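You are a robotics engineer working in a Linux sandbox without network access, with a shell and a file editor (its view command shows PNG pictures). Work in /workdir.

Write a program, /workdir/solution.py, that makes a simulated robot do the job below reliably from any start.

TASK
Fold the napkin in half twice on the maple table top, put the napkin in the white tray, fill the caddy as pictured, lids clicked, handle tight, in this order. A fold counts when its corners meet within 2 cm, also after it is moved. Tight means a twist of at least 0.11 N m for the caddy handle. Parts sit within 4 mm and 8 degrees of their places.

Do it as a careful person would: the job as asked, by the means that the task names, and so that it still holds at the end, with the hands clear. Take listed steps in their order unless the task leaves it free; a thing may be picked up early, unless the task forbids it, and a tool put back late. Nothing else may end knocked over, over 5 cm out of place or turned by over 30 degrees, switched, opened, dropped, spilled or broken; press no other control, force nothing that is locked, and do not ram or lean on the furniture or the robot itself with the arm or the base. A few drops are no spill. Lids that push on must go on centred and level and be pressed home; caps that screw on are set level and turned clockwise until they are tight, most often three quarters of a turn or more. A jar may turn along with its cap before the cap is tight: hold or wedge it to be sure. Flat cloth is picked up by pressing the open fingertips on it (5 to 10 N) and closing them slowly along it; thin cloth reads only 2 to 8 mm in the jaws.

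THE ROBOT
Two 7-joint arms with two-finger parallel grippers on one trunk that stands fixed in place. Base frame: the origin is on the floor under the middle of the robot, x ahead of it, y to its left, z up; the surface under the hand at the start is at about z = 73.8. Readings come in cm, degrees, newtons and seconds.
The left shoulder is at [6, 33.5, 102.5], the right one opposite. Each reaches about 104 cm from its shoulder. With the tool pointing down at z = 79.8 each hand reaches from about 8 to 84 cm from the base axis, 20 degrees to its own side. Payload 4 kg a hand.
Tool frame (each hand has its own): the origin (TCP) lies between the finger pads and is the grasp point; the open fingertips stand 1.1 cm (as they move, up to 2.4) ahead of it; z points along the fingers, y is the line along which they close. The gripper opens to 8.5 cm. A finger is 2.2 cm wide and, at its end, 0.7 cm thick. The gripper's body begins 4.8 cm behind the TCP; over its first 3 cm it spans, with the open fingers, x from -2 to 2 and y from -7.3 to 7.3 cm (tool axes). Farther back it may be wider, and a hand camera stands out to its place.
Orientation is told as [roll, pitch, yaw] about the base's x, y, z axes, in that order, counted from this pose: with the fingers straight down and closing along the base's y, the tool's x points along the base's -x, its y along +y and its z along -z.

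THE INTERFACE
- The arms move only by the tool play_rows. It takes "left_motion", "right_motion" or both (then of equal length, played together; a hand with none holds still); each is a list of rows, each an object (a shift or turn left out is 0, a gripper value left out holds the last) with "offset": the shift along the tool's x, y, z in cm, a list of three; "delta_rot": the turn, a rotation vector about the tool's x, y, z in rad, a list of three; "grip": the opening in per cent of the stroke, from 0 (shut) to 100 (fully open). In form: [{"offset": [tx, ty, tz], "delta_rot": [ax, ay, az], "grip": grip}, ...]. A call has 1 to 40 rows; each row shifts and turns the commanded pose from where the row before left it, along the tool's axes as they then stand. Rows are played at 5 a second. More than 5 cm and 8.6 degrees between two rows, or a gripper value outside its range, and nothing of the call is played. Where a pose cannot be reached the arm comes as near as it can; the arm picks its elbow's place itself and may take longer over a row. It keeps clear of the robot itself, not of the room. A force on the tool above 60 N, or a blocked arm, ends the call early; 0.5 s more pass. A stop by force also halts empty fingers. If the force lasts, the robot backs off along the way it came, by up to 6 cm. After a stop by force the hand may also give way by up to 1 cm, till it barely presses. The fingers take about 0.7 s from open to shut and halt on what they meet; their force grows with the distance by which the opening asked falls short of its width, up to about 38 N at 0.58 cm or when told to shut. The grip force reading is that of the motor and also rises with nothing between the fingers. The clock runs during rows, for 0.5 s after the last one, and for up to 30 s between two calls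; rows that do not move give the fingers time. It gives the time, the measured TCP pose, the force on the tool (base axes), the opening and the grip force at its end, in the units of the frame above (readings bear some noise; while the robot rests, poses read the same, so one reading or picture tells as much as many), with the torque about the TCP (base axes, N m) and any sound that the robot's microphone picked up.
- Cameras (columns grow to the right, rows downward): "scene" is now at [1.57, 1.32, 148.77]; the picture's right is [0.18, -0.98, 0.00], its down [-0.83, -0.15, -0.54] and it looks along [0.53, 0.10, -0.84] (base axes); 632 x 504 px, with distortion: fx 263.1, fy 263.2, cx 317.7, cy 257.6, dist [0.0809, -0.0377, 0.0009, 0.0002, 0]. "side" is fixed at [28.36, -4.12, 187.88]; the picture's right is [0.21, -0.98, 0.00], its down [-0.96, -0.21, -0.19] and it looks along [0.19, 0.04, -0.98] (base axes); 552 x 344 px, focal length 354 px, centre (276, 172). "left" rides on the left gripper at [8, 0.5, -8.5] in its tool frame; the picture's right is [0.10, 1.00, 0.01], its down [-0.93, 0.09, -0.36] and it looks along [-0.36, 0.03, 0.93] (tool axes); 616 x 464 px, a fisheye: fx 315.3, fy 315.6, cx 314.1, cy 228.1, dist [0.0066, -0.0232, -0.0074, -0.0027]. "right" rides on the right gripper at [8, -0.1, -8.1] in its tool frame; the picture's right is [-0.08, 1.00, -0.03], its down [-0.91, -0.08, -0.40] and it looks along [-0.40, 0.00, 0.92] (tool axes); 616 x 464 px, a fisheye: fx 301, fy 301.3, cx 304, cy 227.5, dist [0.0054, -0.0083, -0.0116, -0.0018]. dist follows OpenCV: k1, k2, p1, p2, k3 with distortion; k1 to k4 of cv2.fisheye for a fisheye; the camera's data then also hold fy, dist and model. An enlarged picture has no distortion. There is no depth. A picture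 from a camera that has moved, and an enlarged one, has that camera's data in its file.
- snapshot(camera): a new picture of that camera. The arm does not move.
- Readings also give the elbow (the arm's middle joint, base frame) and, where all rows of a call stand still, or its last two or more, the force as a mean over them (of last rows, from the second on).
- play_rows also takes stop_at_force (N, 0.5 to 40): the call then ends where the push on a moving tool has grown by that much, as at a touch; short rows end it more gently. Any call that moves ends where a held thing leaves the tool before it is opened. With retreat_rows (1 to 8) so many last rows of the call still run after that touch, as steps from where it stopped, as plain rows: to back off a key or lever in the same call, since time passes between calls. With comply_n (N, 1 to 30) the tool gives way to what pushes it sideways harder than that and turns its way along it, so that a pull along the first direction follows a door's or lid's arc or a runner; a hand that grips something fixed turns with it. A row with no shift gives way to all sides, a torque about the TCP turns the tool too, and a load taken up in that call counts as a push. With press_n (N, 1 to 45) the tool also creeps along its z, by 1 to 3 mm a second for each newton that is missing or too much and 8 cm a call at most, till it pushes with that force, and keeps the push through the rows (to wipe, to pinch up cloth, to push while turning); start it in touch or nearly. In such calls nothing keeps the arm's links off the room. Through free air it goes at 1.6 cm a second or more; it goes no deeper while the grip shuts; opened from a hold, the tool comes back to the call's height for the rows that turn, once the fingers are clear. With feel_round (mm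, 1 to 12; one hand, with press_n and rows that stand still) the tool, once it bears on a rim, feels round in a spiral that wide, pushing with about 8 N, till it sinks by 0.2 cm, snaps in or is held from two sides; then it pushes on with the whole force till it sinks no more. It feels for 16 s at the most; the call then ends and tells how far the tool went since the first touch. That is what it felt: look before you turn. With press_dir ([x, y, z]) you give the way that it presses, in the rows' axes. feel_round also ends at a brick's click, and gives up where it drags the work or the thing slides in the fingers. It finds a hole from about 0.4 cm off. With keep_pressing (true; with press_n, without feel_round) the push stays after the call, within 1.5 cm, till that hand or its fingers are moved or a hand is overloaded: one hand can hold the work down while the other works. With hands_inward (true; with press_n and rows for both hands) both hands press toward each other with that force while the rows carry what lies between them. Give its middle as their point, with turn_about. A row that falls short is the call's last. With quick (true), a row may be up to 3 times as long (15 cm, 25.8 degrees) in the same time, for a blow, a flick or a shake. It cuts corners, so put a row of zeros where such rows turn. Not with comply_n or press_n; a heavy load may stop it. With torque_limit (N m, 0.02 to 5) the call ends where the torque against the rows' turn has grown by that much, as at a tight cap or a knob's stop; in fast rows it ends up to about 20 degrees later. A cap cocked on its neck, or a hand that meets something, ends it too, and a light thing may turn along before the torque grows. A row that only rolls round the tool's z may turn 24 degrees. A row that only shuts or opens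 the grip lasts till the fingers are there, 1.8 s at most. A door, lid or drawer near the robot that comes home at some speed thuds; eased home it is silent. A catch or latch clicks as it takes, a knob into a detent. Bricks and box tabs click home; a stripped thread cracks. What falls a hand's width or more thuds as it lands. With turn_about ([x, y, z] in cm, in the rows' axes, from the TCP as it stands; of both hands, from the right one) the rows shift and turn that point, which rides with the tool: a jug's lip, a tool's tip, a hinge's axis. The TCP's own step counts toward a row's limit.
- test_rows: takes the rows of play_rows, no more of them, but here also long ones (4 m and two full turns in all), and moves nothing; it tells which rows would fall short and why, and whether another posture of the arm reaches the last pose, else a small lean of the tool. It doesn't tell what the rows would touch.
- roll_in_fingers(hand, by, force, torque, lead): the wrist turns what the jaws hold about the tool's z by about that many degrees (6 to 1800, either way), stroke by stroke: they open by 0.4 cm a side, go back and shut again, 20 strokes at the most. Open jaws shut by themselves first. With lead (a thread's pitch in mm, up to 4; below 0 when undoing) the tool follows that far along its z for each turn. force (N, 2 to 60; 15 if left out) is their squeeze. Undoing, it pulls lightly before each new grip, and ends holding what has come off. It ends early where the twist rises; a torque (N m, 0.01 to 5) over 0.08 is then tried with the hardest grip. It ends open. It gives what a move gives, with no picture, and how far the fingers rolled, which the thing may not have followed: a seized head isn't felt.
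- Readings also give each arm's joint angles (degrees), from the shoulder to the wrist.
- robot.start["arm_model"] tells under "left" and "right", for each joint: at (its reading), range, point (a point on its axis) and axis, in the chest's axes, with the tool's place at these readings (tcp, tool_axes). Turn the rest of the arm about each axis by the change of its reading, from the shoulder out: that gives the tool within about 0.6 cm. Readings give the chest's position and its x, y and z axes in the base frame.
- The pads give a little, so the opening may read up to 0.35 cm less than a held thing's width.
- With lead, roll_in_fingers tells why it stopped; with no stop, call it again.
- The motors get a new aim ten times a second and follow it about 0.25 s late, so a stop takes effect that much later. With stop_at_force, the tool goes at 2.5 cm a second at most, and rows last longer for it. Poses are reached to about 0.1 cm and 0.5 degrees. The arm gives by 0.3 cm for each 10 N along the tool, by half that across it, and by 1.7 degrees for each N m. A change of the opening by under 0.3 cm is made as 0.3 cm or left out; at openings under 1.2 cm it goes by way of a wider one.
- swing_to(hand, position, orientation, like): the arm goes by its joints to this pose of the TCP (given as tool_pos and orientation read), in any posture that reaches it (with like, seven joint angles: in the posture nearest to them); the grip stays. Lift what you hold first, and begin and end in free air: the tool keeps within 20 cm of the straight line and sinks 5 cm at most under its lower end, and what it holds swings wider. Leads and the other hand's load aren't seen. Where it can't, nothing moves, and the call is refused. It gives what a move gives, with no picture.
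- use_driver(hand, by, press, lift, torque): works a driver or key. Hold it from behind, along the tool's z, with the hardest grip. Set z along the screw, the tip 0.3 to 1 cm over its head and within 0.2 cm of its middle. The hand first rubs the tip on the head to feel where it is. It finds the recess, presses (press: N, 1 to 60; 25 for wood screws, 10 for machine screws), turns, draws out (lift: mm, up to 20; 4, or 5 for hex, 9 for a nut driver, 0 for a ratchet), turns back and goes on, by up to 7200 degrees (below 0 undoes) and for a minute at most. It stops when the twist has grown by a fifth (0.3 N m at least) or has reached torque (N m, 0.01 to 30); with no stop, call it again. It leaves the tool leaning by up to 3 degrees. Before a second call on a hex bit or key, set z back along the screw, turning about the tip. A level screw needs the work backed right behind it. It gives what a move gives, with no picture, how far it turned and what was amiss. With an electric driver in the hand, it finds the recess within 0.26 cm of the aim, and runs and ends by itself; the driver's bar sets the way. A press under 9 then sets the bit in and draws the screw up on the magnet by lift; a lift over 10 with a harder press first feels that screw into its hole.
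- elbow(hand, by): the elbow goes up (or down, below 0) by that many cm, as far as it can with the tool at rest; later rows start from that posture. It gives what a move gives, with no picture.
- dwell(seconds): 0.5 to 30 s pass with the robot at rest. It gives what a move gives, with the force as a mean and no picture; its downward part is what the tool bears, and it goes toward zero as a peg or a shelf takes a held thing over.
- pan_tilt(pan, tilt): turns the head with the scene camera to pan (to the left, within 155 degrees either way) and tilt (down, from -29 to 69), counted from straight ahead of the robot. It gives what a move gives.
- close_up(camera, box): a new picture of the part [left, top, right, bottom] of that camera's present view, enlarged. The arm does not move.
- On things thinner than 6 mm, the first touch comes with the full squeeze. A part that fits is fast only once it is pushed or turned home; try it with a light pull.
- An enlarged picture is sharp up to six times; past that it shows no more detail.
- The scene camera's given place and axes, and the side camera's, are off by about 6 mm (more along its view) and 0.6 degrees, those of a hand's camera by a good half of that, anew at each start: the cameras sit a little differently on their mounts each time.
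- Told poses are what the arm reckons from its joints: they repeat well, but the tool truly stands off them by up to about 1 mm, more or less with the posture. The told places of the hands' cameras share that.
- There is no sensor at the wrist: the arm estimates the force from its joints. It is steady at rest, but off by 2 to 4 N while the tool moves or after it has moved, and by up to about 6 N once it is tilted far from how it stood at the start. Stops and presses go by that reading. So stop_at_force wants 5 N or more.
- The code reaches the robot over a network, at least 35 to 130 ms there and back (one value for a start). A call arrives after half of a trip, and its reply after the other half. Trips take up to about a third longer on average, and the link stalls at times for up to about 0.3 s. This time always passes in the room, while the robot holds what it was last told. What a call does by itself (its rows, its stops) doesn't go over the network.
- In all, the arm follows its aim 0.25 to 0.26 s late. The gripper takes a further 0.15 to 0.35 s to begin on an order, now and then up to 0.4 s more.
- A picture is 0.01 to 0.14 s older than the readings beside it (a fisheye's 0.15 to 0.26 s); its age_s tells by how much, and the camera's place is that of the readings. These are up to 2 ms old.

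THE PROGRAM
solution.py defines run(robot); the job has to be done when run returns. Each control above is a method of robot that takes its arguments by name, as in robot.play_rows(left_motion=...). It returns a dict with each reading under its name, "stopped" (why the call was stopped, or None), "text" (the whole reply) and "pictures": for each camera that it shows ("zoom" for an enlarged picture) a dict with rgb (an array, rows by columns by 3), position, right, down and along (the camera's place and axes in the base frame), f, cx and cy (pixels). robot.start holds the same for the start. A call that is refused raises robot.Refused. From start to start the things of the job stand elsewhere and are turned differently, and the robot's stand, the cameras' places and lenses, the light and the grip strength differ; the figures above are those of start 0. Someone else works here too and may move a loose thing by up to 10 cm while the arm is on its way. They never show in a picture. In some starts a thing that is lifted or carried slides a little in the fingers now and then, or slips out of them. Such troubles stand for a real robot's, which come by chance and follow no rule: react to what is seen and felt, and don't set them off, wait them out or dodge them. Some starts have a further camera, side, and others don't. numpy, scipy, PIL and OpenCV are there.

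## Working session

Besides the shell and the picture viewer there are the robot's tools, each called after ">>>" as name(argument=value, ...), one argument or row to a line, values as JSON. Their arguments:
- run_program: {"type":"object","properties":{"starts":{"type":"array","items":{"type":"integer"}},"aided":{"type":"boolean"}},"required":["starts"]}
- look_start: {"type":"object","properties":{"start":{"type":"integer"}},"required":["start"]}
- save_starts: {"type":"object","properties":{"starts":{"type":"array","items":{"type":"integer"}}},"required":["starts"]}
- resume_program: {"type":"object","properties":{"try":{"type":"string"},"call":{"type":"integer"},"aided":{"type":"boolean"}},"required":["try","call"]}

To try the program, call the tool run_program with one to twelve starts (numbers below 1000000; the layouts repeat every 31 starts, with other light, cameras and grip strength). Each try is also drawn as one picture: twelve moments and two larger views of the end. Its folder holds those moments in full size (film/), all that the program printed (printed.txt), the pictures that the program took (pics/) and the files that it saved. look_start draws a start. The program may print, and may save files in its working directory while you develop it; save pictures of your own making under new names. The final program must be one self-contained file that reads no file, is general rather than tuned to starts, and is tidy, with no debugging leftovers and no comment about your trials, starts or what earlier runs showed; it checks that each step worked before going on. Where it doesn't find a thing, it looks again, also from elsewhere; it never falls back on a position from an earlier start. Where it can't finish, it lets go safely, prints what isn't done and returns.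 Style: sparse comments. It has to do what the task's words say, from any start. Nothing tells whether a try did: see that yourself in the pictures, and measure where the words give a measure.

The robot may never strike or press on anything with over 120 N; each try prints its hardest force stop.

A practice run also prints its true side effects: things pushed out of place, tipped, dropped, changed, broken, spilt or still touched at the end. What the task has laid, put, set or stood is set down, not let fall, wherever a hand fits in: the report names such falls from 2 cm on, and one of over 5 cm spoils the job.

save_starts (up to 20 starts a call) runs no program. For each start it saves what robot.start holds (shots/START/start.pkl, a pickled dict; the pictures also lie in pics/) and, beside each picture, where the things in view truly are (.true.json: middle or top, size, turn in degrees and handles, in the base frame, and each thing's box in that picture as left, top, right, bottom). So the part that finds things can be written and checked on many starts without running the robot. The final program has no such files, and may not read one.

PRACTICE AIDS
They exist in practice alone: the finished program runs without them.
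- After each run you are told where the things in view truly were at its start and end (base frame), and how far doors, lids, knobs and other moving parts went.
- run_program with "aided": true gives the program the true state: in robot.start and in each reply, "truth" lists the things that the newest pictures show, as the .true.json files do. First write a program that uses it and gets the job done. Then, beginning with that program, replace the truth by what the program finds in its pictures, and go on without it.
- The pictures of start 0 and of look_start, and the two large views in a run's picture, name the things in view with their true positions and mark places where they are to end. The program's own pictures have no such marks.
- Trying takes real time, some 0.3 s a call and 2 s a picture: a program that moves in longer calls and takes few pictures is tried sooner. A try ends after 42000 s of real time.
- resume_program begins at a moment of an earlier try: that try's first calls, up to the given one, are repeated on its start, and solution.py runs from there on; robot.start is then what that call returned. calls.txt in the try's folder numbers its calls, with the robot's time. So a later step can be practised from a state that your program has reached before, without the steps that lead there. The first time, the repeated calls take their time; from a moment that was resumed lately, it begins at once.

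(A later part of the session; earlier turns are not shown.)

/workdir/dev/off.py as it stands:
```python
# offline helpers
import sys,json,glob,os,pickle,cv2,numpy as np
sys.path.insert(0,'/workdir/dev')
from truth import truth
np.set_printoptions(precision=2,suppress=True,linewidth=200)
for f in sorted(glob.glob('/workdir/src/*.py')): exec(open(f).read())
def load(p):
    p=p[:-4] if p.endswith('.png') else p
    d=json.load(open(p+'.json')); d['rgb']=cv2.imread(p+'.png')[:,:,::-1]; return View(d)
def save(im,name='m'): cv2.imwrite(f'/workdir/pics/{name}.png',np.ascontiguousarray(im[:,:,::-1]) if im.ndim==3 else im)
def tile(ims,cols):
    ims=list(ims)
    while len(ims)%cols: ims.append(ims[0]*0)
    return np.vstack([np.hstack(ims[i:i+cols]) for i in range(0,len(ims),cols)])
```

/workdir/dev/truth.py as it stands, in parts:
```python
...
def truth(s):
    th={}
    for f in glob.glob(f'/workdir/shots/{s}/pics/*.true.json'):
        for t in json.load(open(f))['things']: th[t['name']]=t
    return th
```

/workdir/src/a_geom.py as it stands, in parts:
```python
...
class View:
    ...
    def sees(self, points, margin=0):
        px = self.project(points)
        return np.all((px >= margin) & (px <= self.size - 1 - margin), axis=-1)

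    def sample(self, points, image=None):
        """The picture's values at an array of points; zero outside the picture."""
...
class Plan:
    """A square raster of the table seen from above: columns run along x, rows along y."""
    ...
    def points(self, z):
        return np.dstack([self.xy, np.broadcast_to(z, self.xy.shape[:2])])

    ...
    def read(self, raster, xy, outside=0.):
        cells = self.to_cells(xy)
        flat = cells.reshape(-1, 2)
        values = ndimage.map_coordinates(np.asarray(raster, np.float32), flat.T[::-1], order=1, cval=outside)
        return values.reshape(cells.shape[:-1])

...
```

```bash
cd /workdir && cat dev/d1.py dev/cloth0.py
```

```text
def upright(arm,pos,yaw):
    d=unit((np.array(pos)-arm.shoulder)[:2])
    for t in range(0,70,2):
        R=tool(yaw,d*t)
        if arm.stretch(np.array(pos),R)<70.5: break
    return R
def run(robot):
    import sys; sys.path.insert(0,'/workdir/dev'); from truth import truth
    bot = dev_bot(robot); T=truth(SPY.k%31); T.update(SPY.truth); SPY.truth=T
    tz=T['maple table top']['top'][2]
    ahead=bot.state['head pan, tilt'][0]
    goals={}
    for a in bot.arms:
        b=ahead+a.side*38
        goals[a]=(at(a.shoulder[:2]+33*way(b),106),tool(b+180))
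    bot.move_both(goals)
    bot.call('pan_tilt',pan=ahead,tilt=53); v=bot.look('scene')
    for y in (135,255):
        for x in (87,237,387): bot.call('close_up',camera='scene',box=[int(v.centre[0])-316+x,int(v.centre[1])-252+y,int(v.centre[0])-316+x+158,int(v.centre[1])-252+y+126])
    pickle.dump(T,open('truth.pkl','wb'))
    c=np.array(T['sprinkle caddy']['centre'])
    A=min(bot.arms,key=lambda a:norm(c-a.shoulder)); b=A.bearing(c)
    for dy,back,h in [(-70,6,20),(0,12,14),(70,6,20),(130,2,14)]:
        p=at(c[:2]-way(b)*back+way(b+180+dy)*2,tz+h); A.move(p,upright(A,p,b+180+dy),settle=1); bot.look(A.name)
    for n in ['caddy handle','yellow shaker lid','yellow sprinkle shaker','blue shaker lid','purple sprinkle shaker']:
        p=at(T[n]['centre'],tz+13); A.move(p,upright(A,p,b+180-100),settle=1); bot.look(A.name)
    pickle.dump(T,open('truth2.pkl','wb'))
def pinch_axes(arm, p, pleat, away=None):
    best=None
    for yaw in (pleat, pleat+180):
        for tilt in range(-50,51,5):
            R=tool(yaw, way(yaw)*tilt); pos=np.array(p)-R[:,2]*2.35
            c=abs(tilt)+10*max(0,arm.stretch(pos,R)-69)+3*max(0,abs(arm.roll_of(pos,R))-125)+0.02*abs(arm.roll_of(pos,R))
            if best is None or c<best[0]: best=(c,R)
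    return best[1]
def pinch_pos(xy,R,tz): return at(xy, tz+1.1*abs(R[2,0])) - R[:,2]*2.35
def pinch(arm, xy, R, tz, gap=3.5, f=6):
    p = pinch_pos(xy,R,tz)
    arm.move(p+[0,0,9], R, gap=gap)
    arm.move(p+[0,0,0.4], R)
    g=100*gap/STROKE
    arm.play([{}]*1+[{'grip':0}], press_n=f)
def hold(arm, tip, yaw, out=(0,0)):
    """pose with fingertips at tip; leaning as needed for reach"""
    tip=np.array(tip,float); d=unit((tip-arm.shoulder)[:2])
    for t in range(0,70,3):
        R=tool(yaw, np.array(out)+d*t); pos=tip-R[:,2]*2.35
        if arm.stretch(pos,R)<69: break
    return pos,R
def yaw_of(arm): return yaw_and_lean(arm.axes)[0]
def glide(bot, tracks, speed=3, gap=None, **opt):
    """tracks: {arm:[(pos,R),...]} same number of waypoints"""
    poses={a:[] for a in tracks}
    for i in range(len(next(iter(tracks.values())))):
        st={a:(poses[a][-1] if poses[a] else None) for a in tracks}
        n=max(len(a.path(*tracks[a][i],start=st[a],speed=speed)) for a in tracks)
        for a in tracks: poses[a]+=a.path(*tracks[a][i],start=st[a],rows=n)
    return bot.play({a:a.rows(p,gap) for a,p in poses.items()},**opt)
def topview(view, c, z, name, half=25, cell=0.08):
    P=Plan(c,half,cell); im=view.sample(P.points(z))[:,:,::-1].copy()
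    im=np.ascontiguousarray(im.transpose(1,0,2)[::-1,::-1])
    for v in range(-100,120,5):
        i=int(P.n-1-(v-P.origin[0])/cell); j=int(P.n-1-(v-P.origin[1])/cell)
        if 0<i<P.n: cv2.putText(im,str(v),(2,i+4),0,0.45,(0,255,0)); im[i,25::12]=(0,255,0)
        if 0<j<P.n: cv2.putText(im,str(v),(j-8,P.n-4),0,0.45,(0,255,0)); im[:-20:12,j]=(0,255,0)
    cv2.imwrite(f'pics/{name}.png',im)
def pinch(arm, xy, R, tz, gap=3.5, f=7, step=0.4):
    p = pinch_pos(xy,R,tz)
    if norm(arm.pos-p)>7 or angle_between(arm.axes,R)>20: arm.move(p+[0,0,8], R, gap=gap)
    arm.move(p+[0,0,0.4], R, gap=gap)
    gs=list(np.arange(gap-step,0.5,-step))+[0]
    arm.play([{}]+[{'grip':100*g/STROKE,'offset':[0.01*(-1)**i,0,0]} for i,g in enumerate(gs)]+[{'grip':0}], press_n=f)
    return arm.gap
def spread(c): return round(max(norm(a-b) for a in c for b in c),2)
def pinch2(bot, spots, tz, gap=7, f=9, step=0.8):
    """spots {arm:(xy,R)}"""
    ps={a:(at(xy,tz+1.1*abs(R[2,0]))-R[:,2]*tip_reach(gap),R) for a,(xy,R) in spots.items()}
    if any(norm(a.pos-p)>7 or angle_between(a.axes,R)>20 for a,(p,R) in ps.items()):
        bot.move_both({a:(p+[0,0,8],R) for a,(p,R) in ps.items()},gap=gap)
    bot.move_both({a:(p+[0,0,0.5],R) for a,(p,R) in ps.items()},gap=gap)
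    for a in spots:
        for _ in range(6):
            gs=list(np.arange(a.gap-step,0.5,-step))+[0]
            if not a.play([{}]+[{'grip':100*g/STROKE,'offset':[0.01*(-1)**i,0,0]} for i,g in enumerate(gs)]+[{'grip':0}], press_n=f): break
        a.play([{'grip':0},{},{}],press_n=2)
    return [a.gap for a in spots]
def pinch3(bot, spots, tz, gap=7, f=9, step=0.8):
    ps={a:(at(xy,tz+1.1*abs(R[2,0]))-R[:,2]*tip_reach(gap),R) for a,(xy,R) in spots.items()}
    if any(norm(a.pos-p)>7 or angle_between(a.axes,R)>20 for a,(p,R) in ps.items()):
        bot.move_both({a:(p+[0,0,8],R) for a,(p,R) in ps.items()},gap=gap)
    bot.move_both({a:(p+[0,0,0.5],R) for a,(p,R) in ps.items()},gap=gap)
    for _ in range(6):
        gs=list(np.arange(max(a.gap for a in spots)-step,0.5,-step))+[0]
        rows=[{}]+[{'grip':100*g/STROKE,'offset':[0.01*(-1)**i,0,0]} for i,g in enumerate(gs)]+[{'grip':0}]
        if not bot.play({a:rows for a in spots}, press_n=f): break
    return [a.gap for a in spots]
def line_axes(arm,p,out,least=0):
    """tool x along +-out; leaning so the wrist is displaced toward out by at least `least`"""
    best=None
    for yaw in (heading(out), heading(out)+180):
        for tilt in range(-50,51,5):
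            if least and tilt<least: continue
            R=tool(yaw, -out*tilt); pos=np.array(p)-R[:,2]*2.35
            c=abs(tilt)+10*max(0,arm.stretch(pos,R)-69)+3*max(0,abs(arm.roll_of(pos,R))-135)+0.02*abs(arm.roll_of(pos,R))+(30 if least and R[:2,0]@out<0 else 0)
            if best is None or c<best[0]: best=(c,R)
    return best[1]
def carry(arm,tip,R0,extra=(0,0)):
    y,l=yaw_and_lean(R0); return hold(arm,tip,y,l+np.array(extra))
def lay(bot,base,Rs,d,path,tz,speed=1.5):
    glide(bot,{a:[carry(a,at(base[a]+d*s,tz+z),Rs[a],-d*l) for s,z,l in path] for a in base},speed=speed)
def look(bot,c,r=17):
    bot.zoom('scene',c,r); c=nap(); return c
```

View /workdir/start0/pics/000_scene.png

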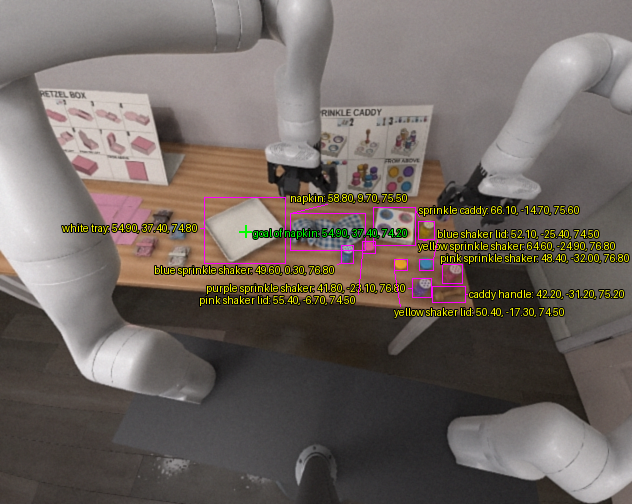

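```bash
cd /workdir && cat dev/truth.py && ls runs/027_start2/pics shots/0 shots/0/pics 2>/dev/null; python3 -c "
exec(open('/workdir/dev/off.py').read())
T=truth(0)
for k,v in T.items(): print(k,{a:b for a,b in v.items() if a not in ('name','box')})
"
```

```text
import json,glob,pickle,numpy as np
def truth(s):
    th={}
    for f in glob.glob(f'/workdir/shots/{s}/pics/*.true.json'):
        for t in json.load(open(f))['things']: th[t['name']]=t
    return th
runs/027_start2/pics:
000_left.json
000_left.png
000_right.json
000_right.png
000_scene.json
000_scene.png
000_side.json
000_side.png
004_scene.json
004_scene.png
005_zoom.json
005_zoom.png
006_zoom.json
006_zoom.png
007_zoom.json
007_zoom.png
008_zoom.json
008_zoom.png
009_zoom.json
009_zoom.png
010_zoom.json
010_zoom.png
012_right.json
012_right.png
015_right.json
015_right.png
017_right.json
017_right.png
020_right.json
020_right.png
023_right.json
023_right.png
025_right.json
025_right.png
027_right.json
027_right.png
030_right.json
030_right.png
032_right.json
032_right.png

shots/0:
pics
start.pkl

shots/0/pics:
000_left.json
000_left.png
000_left.true.json
000_right.json
000_right.png
000_right.true.json
000_scene.json
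000_scene.png
000_scene.true.json
000_side.json
000_side.png
000_side.true.json
napkin {'centre': [58.8, 9.7, 75.5], 'corners': [[70.7, -1.1, 73.8], [58.3, 20.8, 76.2], [51.7, 19.1, 73.9], [60.3, -4.7, 74.7]], 'top_z': 80.1, 'own_corners': [[51.7, 19.1, 73.9], [52.2, 12.8, 74.0], [70.7, -1.1, 73.8], [52.4, 11.7, 75.3]], 'lies_open': 0.29}
maple table top {'top': [65.0, 47.8, 73.8], 'size': [166.1, 67.5], 'yaw': -85.0}
tray {'top': [54.9, 37.4, 74.2], 'size': [20.3, 20.3], 'yaw': -43.0}
sprinkle caddy {'centre': [66.1, -14.7, 75.6], 'size': [13.0, 13.0, 3.6], 'yaw': 87.0, 'tilt': 0, 'foot_top_z': [73.8, 77.4]}
pink sprinkle shaker {'centre': [48.4, -32.0, 76.8], 'size': [3.6, 3.6, 6.0], 'yaw': -78.0, 'tilt': 0, 'foot_top_z': [73.8, 79.8]}
blue sprinkle shaker {'centre': [49.6, 0.3, 76.8], 'size': [3.6, 3.6, 6.0], 'yaw': 144.0, 'tilt': 0, 'foot_top_z': [73.8, 79.8]}
yellow sprinkle shaker {'centre': [64.6, -24.9, 76.8], 'size': [3.6, 3.6, 6.0], 'yaw': 72.0, 'tilt': 0, 'foot_top_z': [73.8, 79.8]}
purple sprinkle shaker {'centre': [41.8, -23.1, 76.8], 'size': [3.6, 3.6, 6.0], 'yaw': -140.0, 'tilt': 0, 'foot_top_z': [73.8, 79.8]}
pink shaker lid {'centre': [55.4, -6.7, 74.5], 'size': [3.9, 3.9, 1.4], 'yaw': -41.0, 'tilt': 0, 'foot_top_z': [73.8, 75.2]}
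blue shaker lid {'centre': [52.1, -25.4, 74.5], 'size': [3.9, 3.9, 1.4], 'yaw': -132.0, 'tilt': 0, 'foot_top_z': [73.8, 75.2]}
yellow shaker lid {'centre': [50.4, -17.3, 74.5], 'size': [3.9, 3.9, 1.4], 'yaw': -33.0, 'tilt': 0, 'foot_top_z': [73.8, 75.2]}
purple shaker lid {'centre': [74.0, -31.8, 74.5], 'size': [3.9, 3.9, 1.4], 'yaw': -22.0, 'tilt': 0, 'foot_top_z': [73.8, 75.2]}
caddy handle {'centre': [42.2, -31.2, 75.2], 'size': [2.8, 2.8, 9.2], 'yaw': -63.0, 'tilt': 90, 'foot_top_z': [73.8, 76.6]}
white tray {'centre': [54.9, 37.4, 74.8], 'size': [21.5, 21.5, 2.0], 'yaw': -43.0, 'tilt': 0, 'foot_top_z': [73.8, 75.8]}
```

```bash
cd /workdir && python3 -c "
exec(open('/workdir/dev/off.py').read())
ims=[]
for s in (2,19,22,23,25,29):
    ims.append(load(f'runs/027_start{s}/pics/004_scene').rgb)
print([i.shape for i in ims])
ims=[cv2.resize(i,(632,504)) for i in ims]
save(tile(ims,3))
"
```

```text
[(504, 632, 3), (504, 632, 3), (504, 632, 3), (504, 632, 3), (504, 632, 3), (504, 632, 3)]
```

View /workdir/pics/m.png

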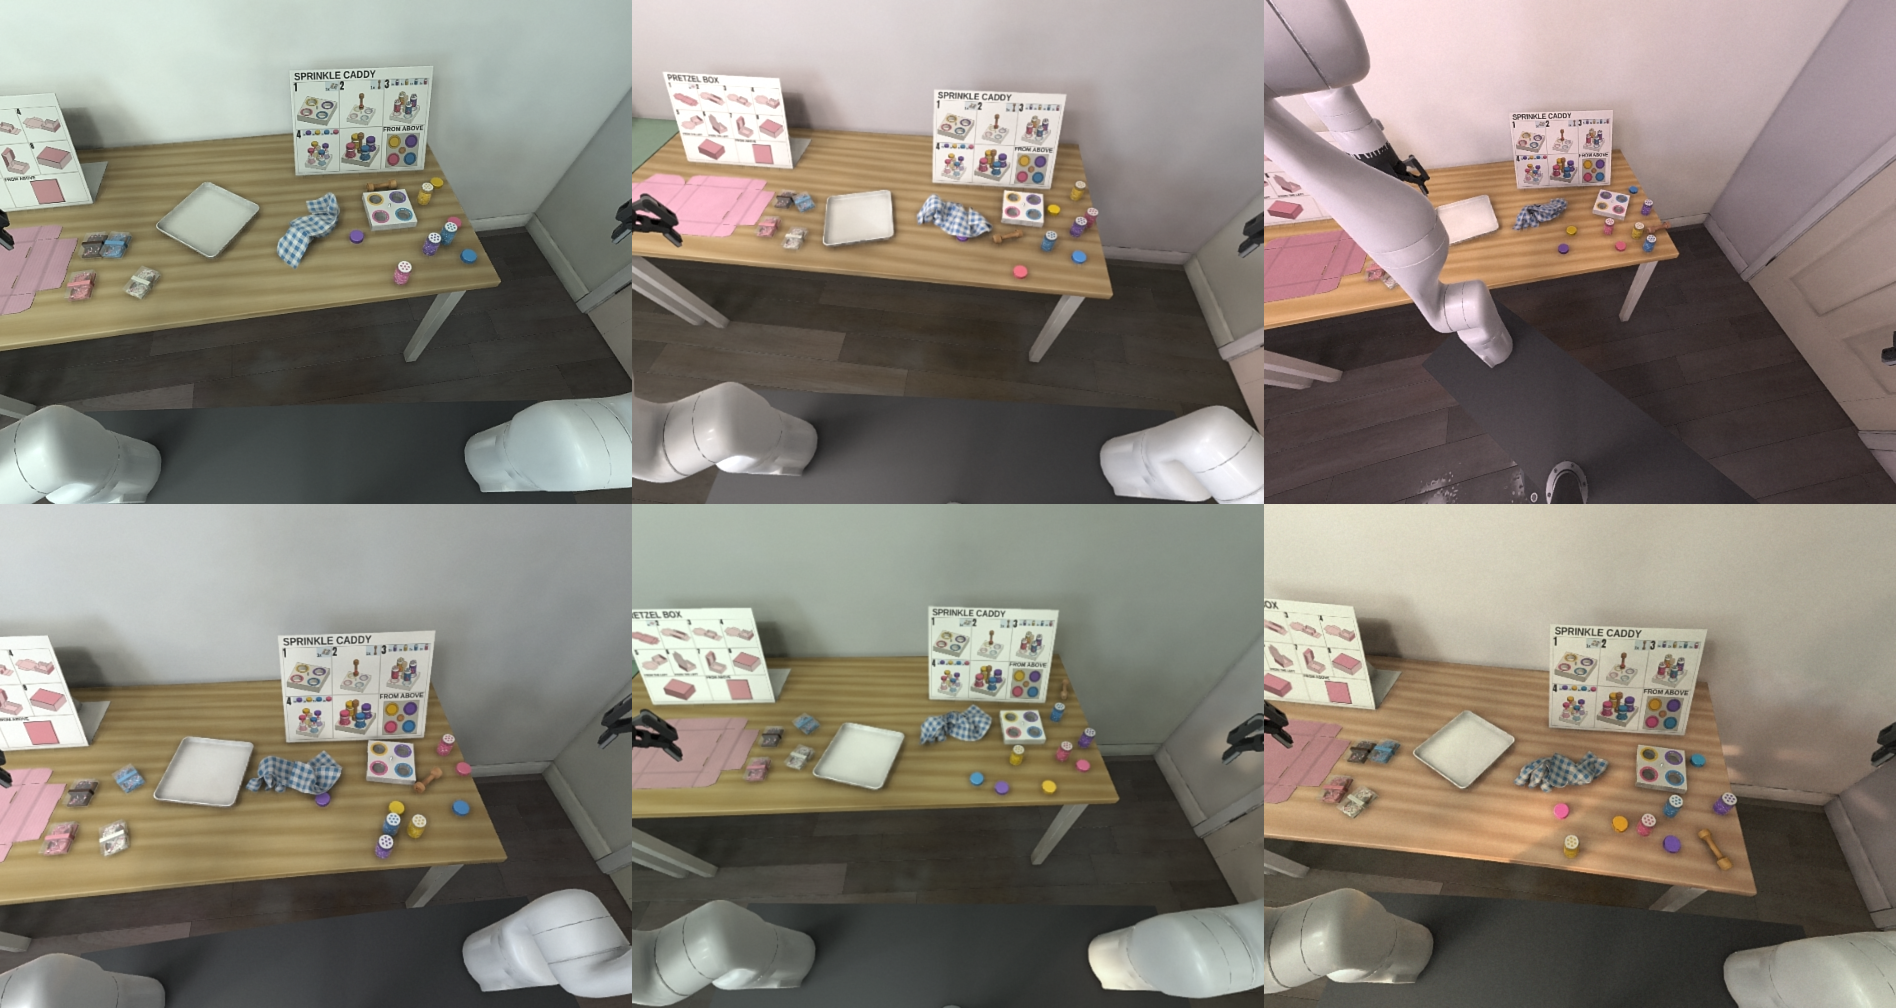

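```bash
cd /workdir && python3 -c "
exec(open('/workdir/dev/off.py').read())
ims=[]
for s in (2,22,25,29):
    T=pickle.load(open(f'runs/027_start{s}/truth.pkl','rb'))
    tz=T['maple table top']['top'][2]
    c=np.array(T['sprinkle caddy']['centre'])[:2]*.6+np.array(T['napkin']['centre'])[:2]*.4
    P=Plan(c,45,0.1)
    out=np.zeros((P.n,P.n,3),np.uint8)
    for i in range(5,11):
        v=load(f'runs/027_start{s}/pics/{i:03d}_zoom')
        pts=P.points(tz+1.4)
        m=v.sees(pts,2)
        out[m]=v.sample(pts)[m]
    ims.append(np.ascontiguousarray(out.transpose(1,0,2)[::-1,::-1]))
save(tile(ims,2))
"
```

```text
(no output)
```

View /workdir/pics/m.png

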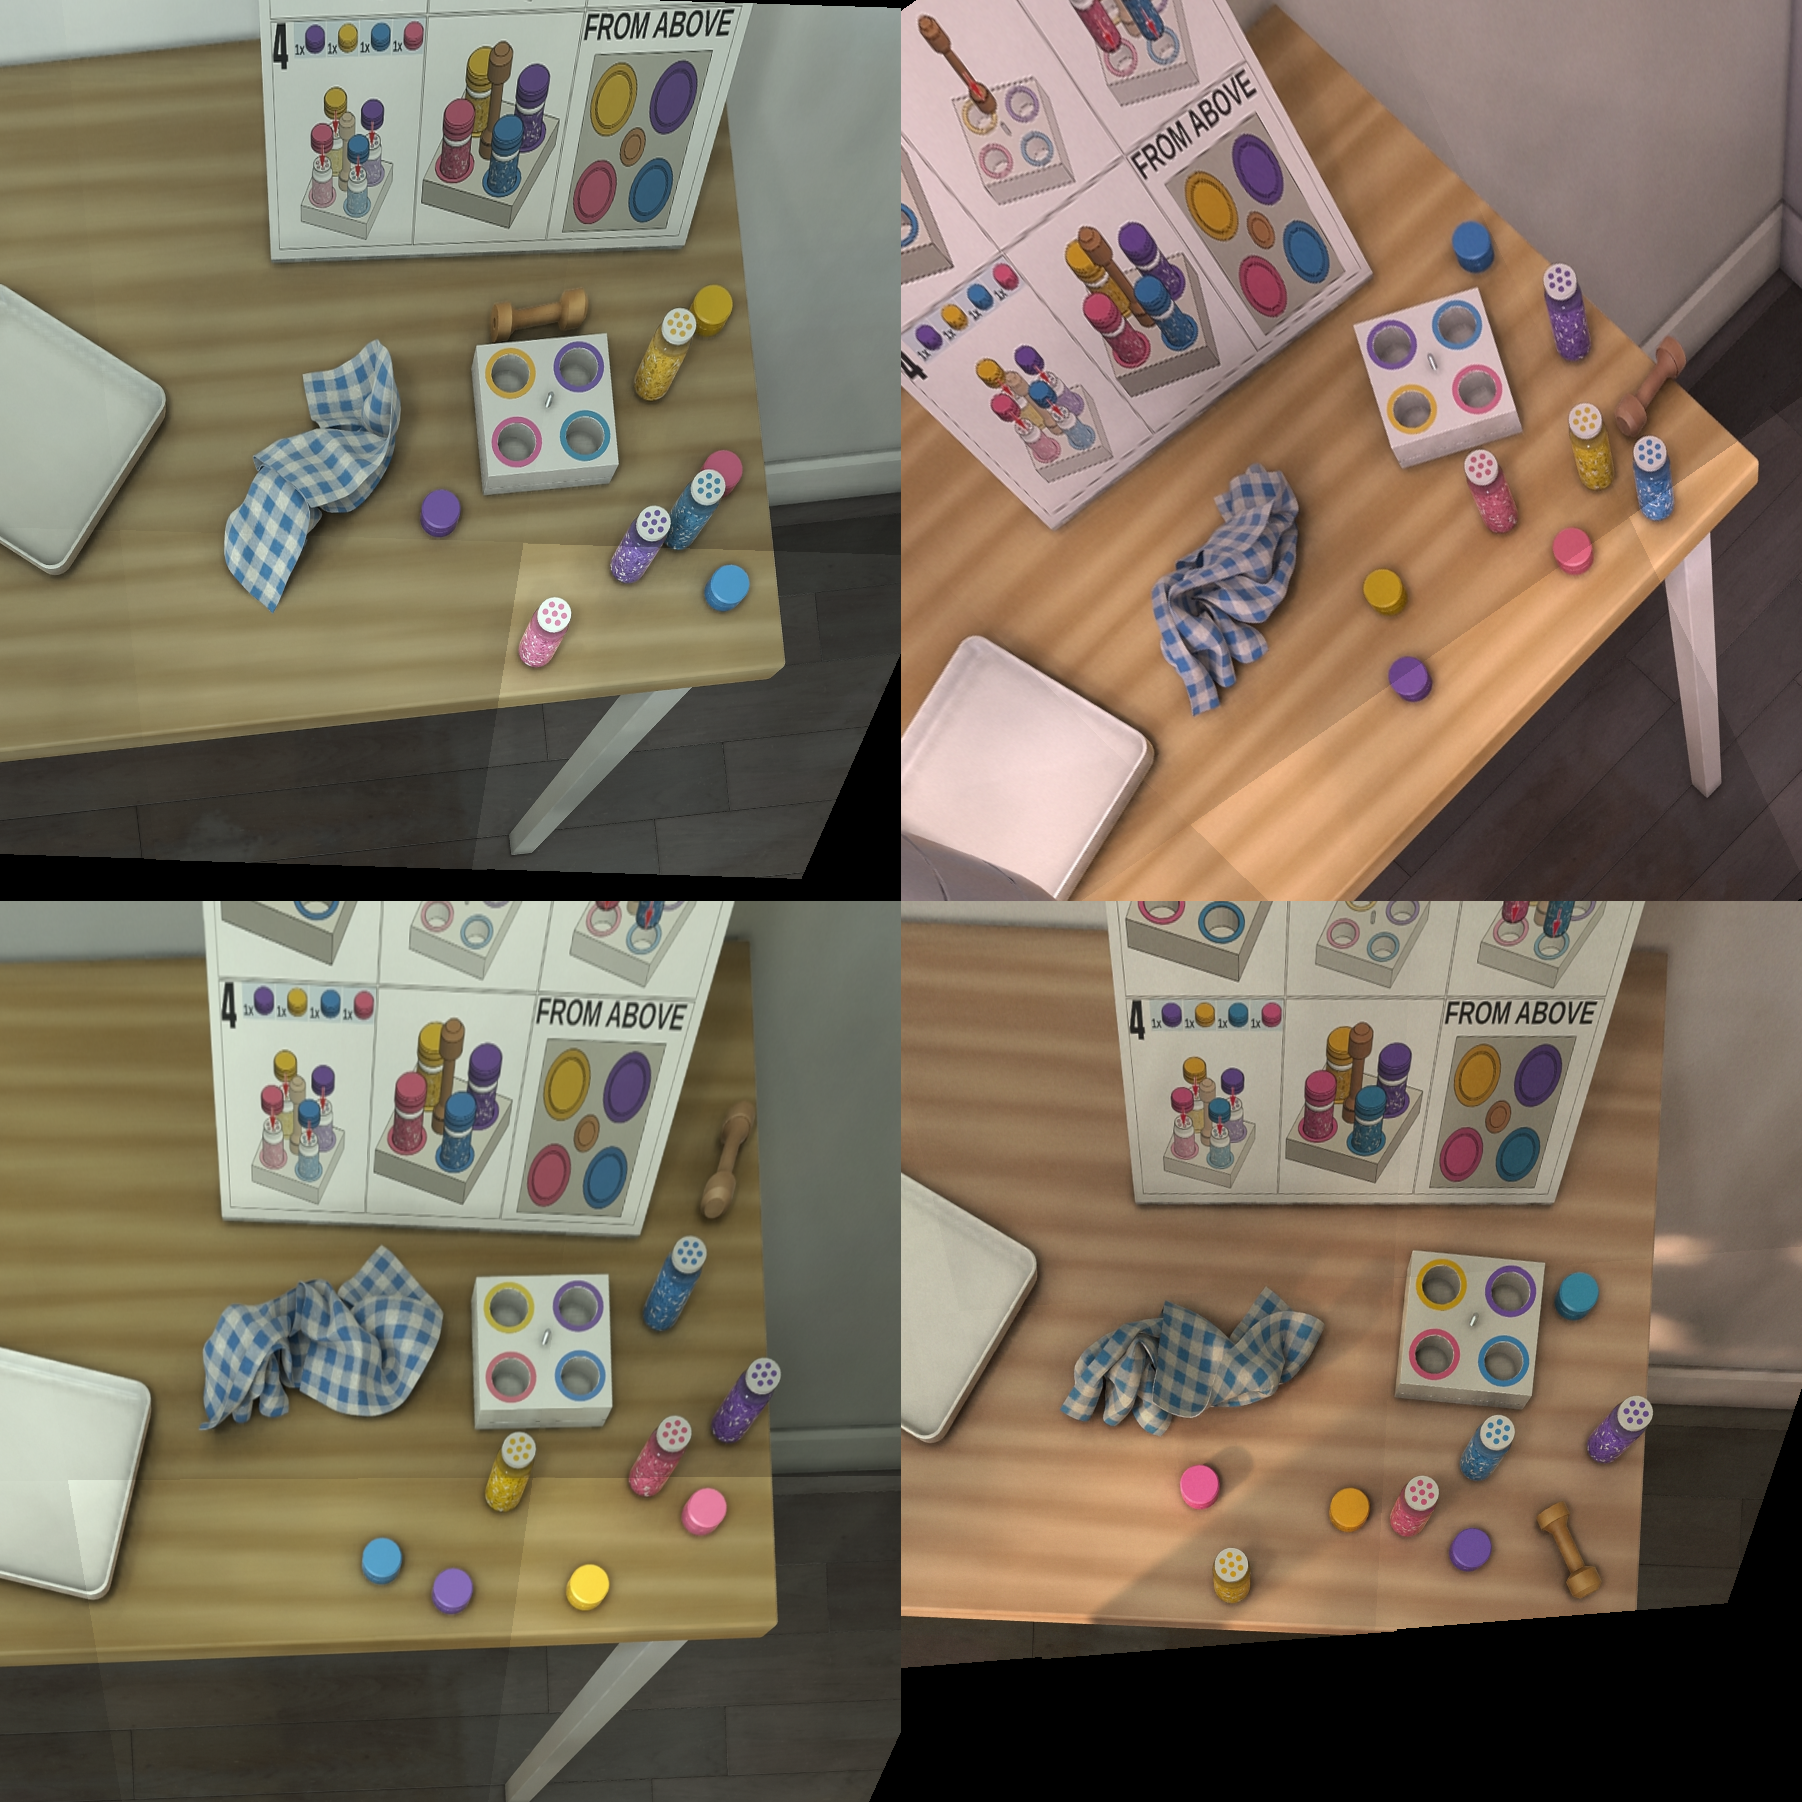

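```bash
cd /workdir && python3 -c "
exec(open('/workdir/dev/off.py').read())
ims=[]
for s,idx in ((2,(0,4,5)),(25,(1,4,6)),(29,(3,4,5))):
    fs=sorted(f for f in glob.glob(f'runs/027_start{s}/pics/*.png') if ('right' in f or 'left' in f) and '000_' not in f)
    for i in idx: ims.append(load(fs[i]).rgb)
save(tile(ims,3))
"; ls runs/024_start0/pics runs/023_start0/pics runs/022_start0/pics | grep png | tr '\n' ' '
```

```text
000_left.png 000_right.png 000_scene.png 000_side.png 002_right.png 003_zoom.png 006_zoom.png 008_zoom.png 011_zoom.png 015_zoom.png 016_zoom.png 000_left.png 000_right.png 000_scene.png 000_side.png 016_right.png 023_right.png 026_right.png 032_right.png 036_zoom.png 039_zoom.png 042_zoom.png 045_zoom.png 048_zoom.png 049_scene.png 056_right.png 059_right.png 072_right.png 081_zoom.png 083_zoom.png 085_zoom.png 099_right.png 108_zoom.png 110_zoom.png 112_zoom.png 
```

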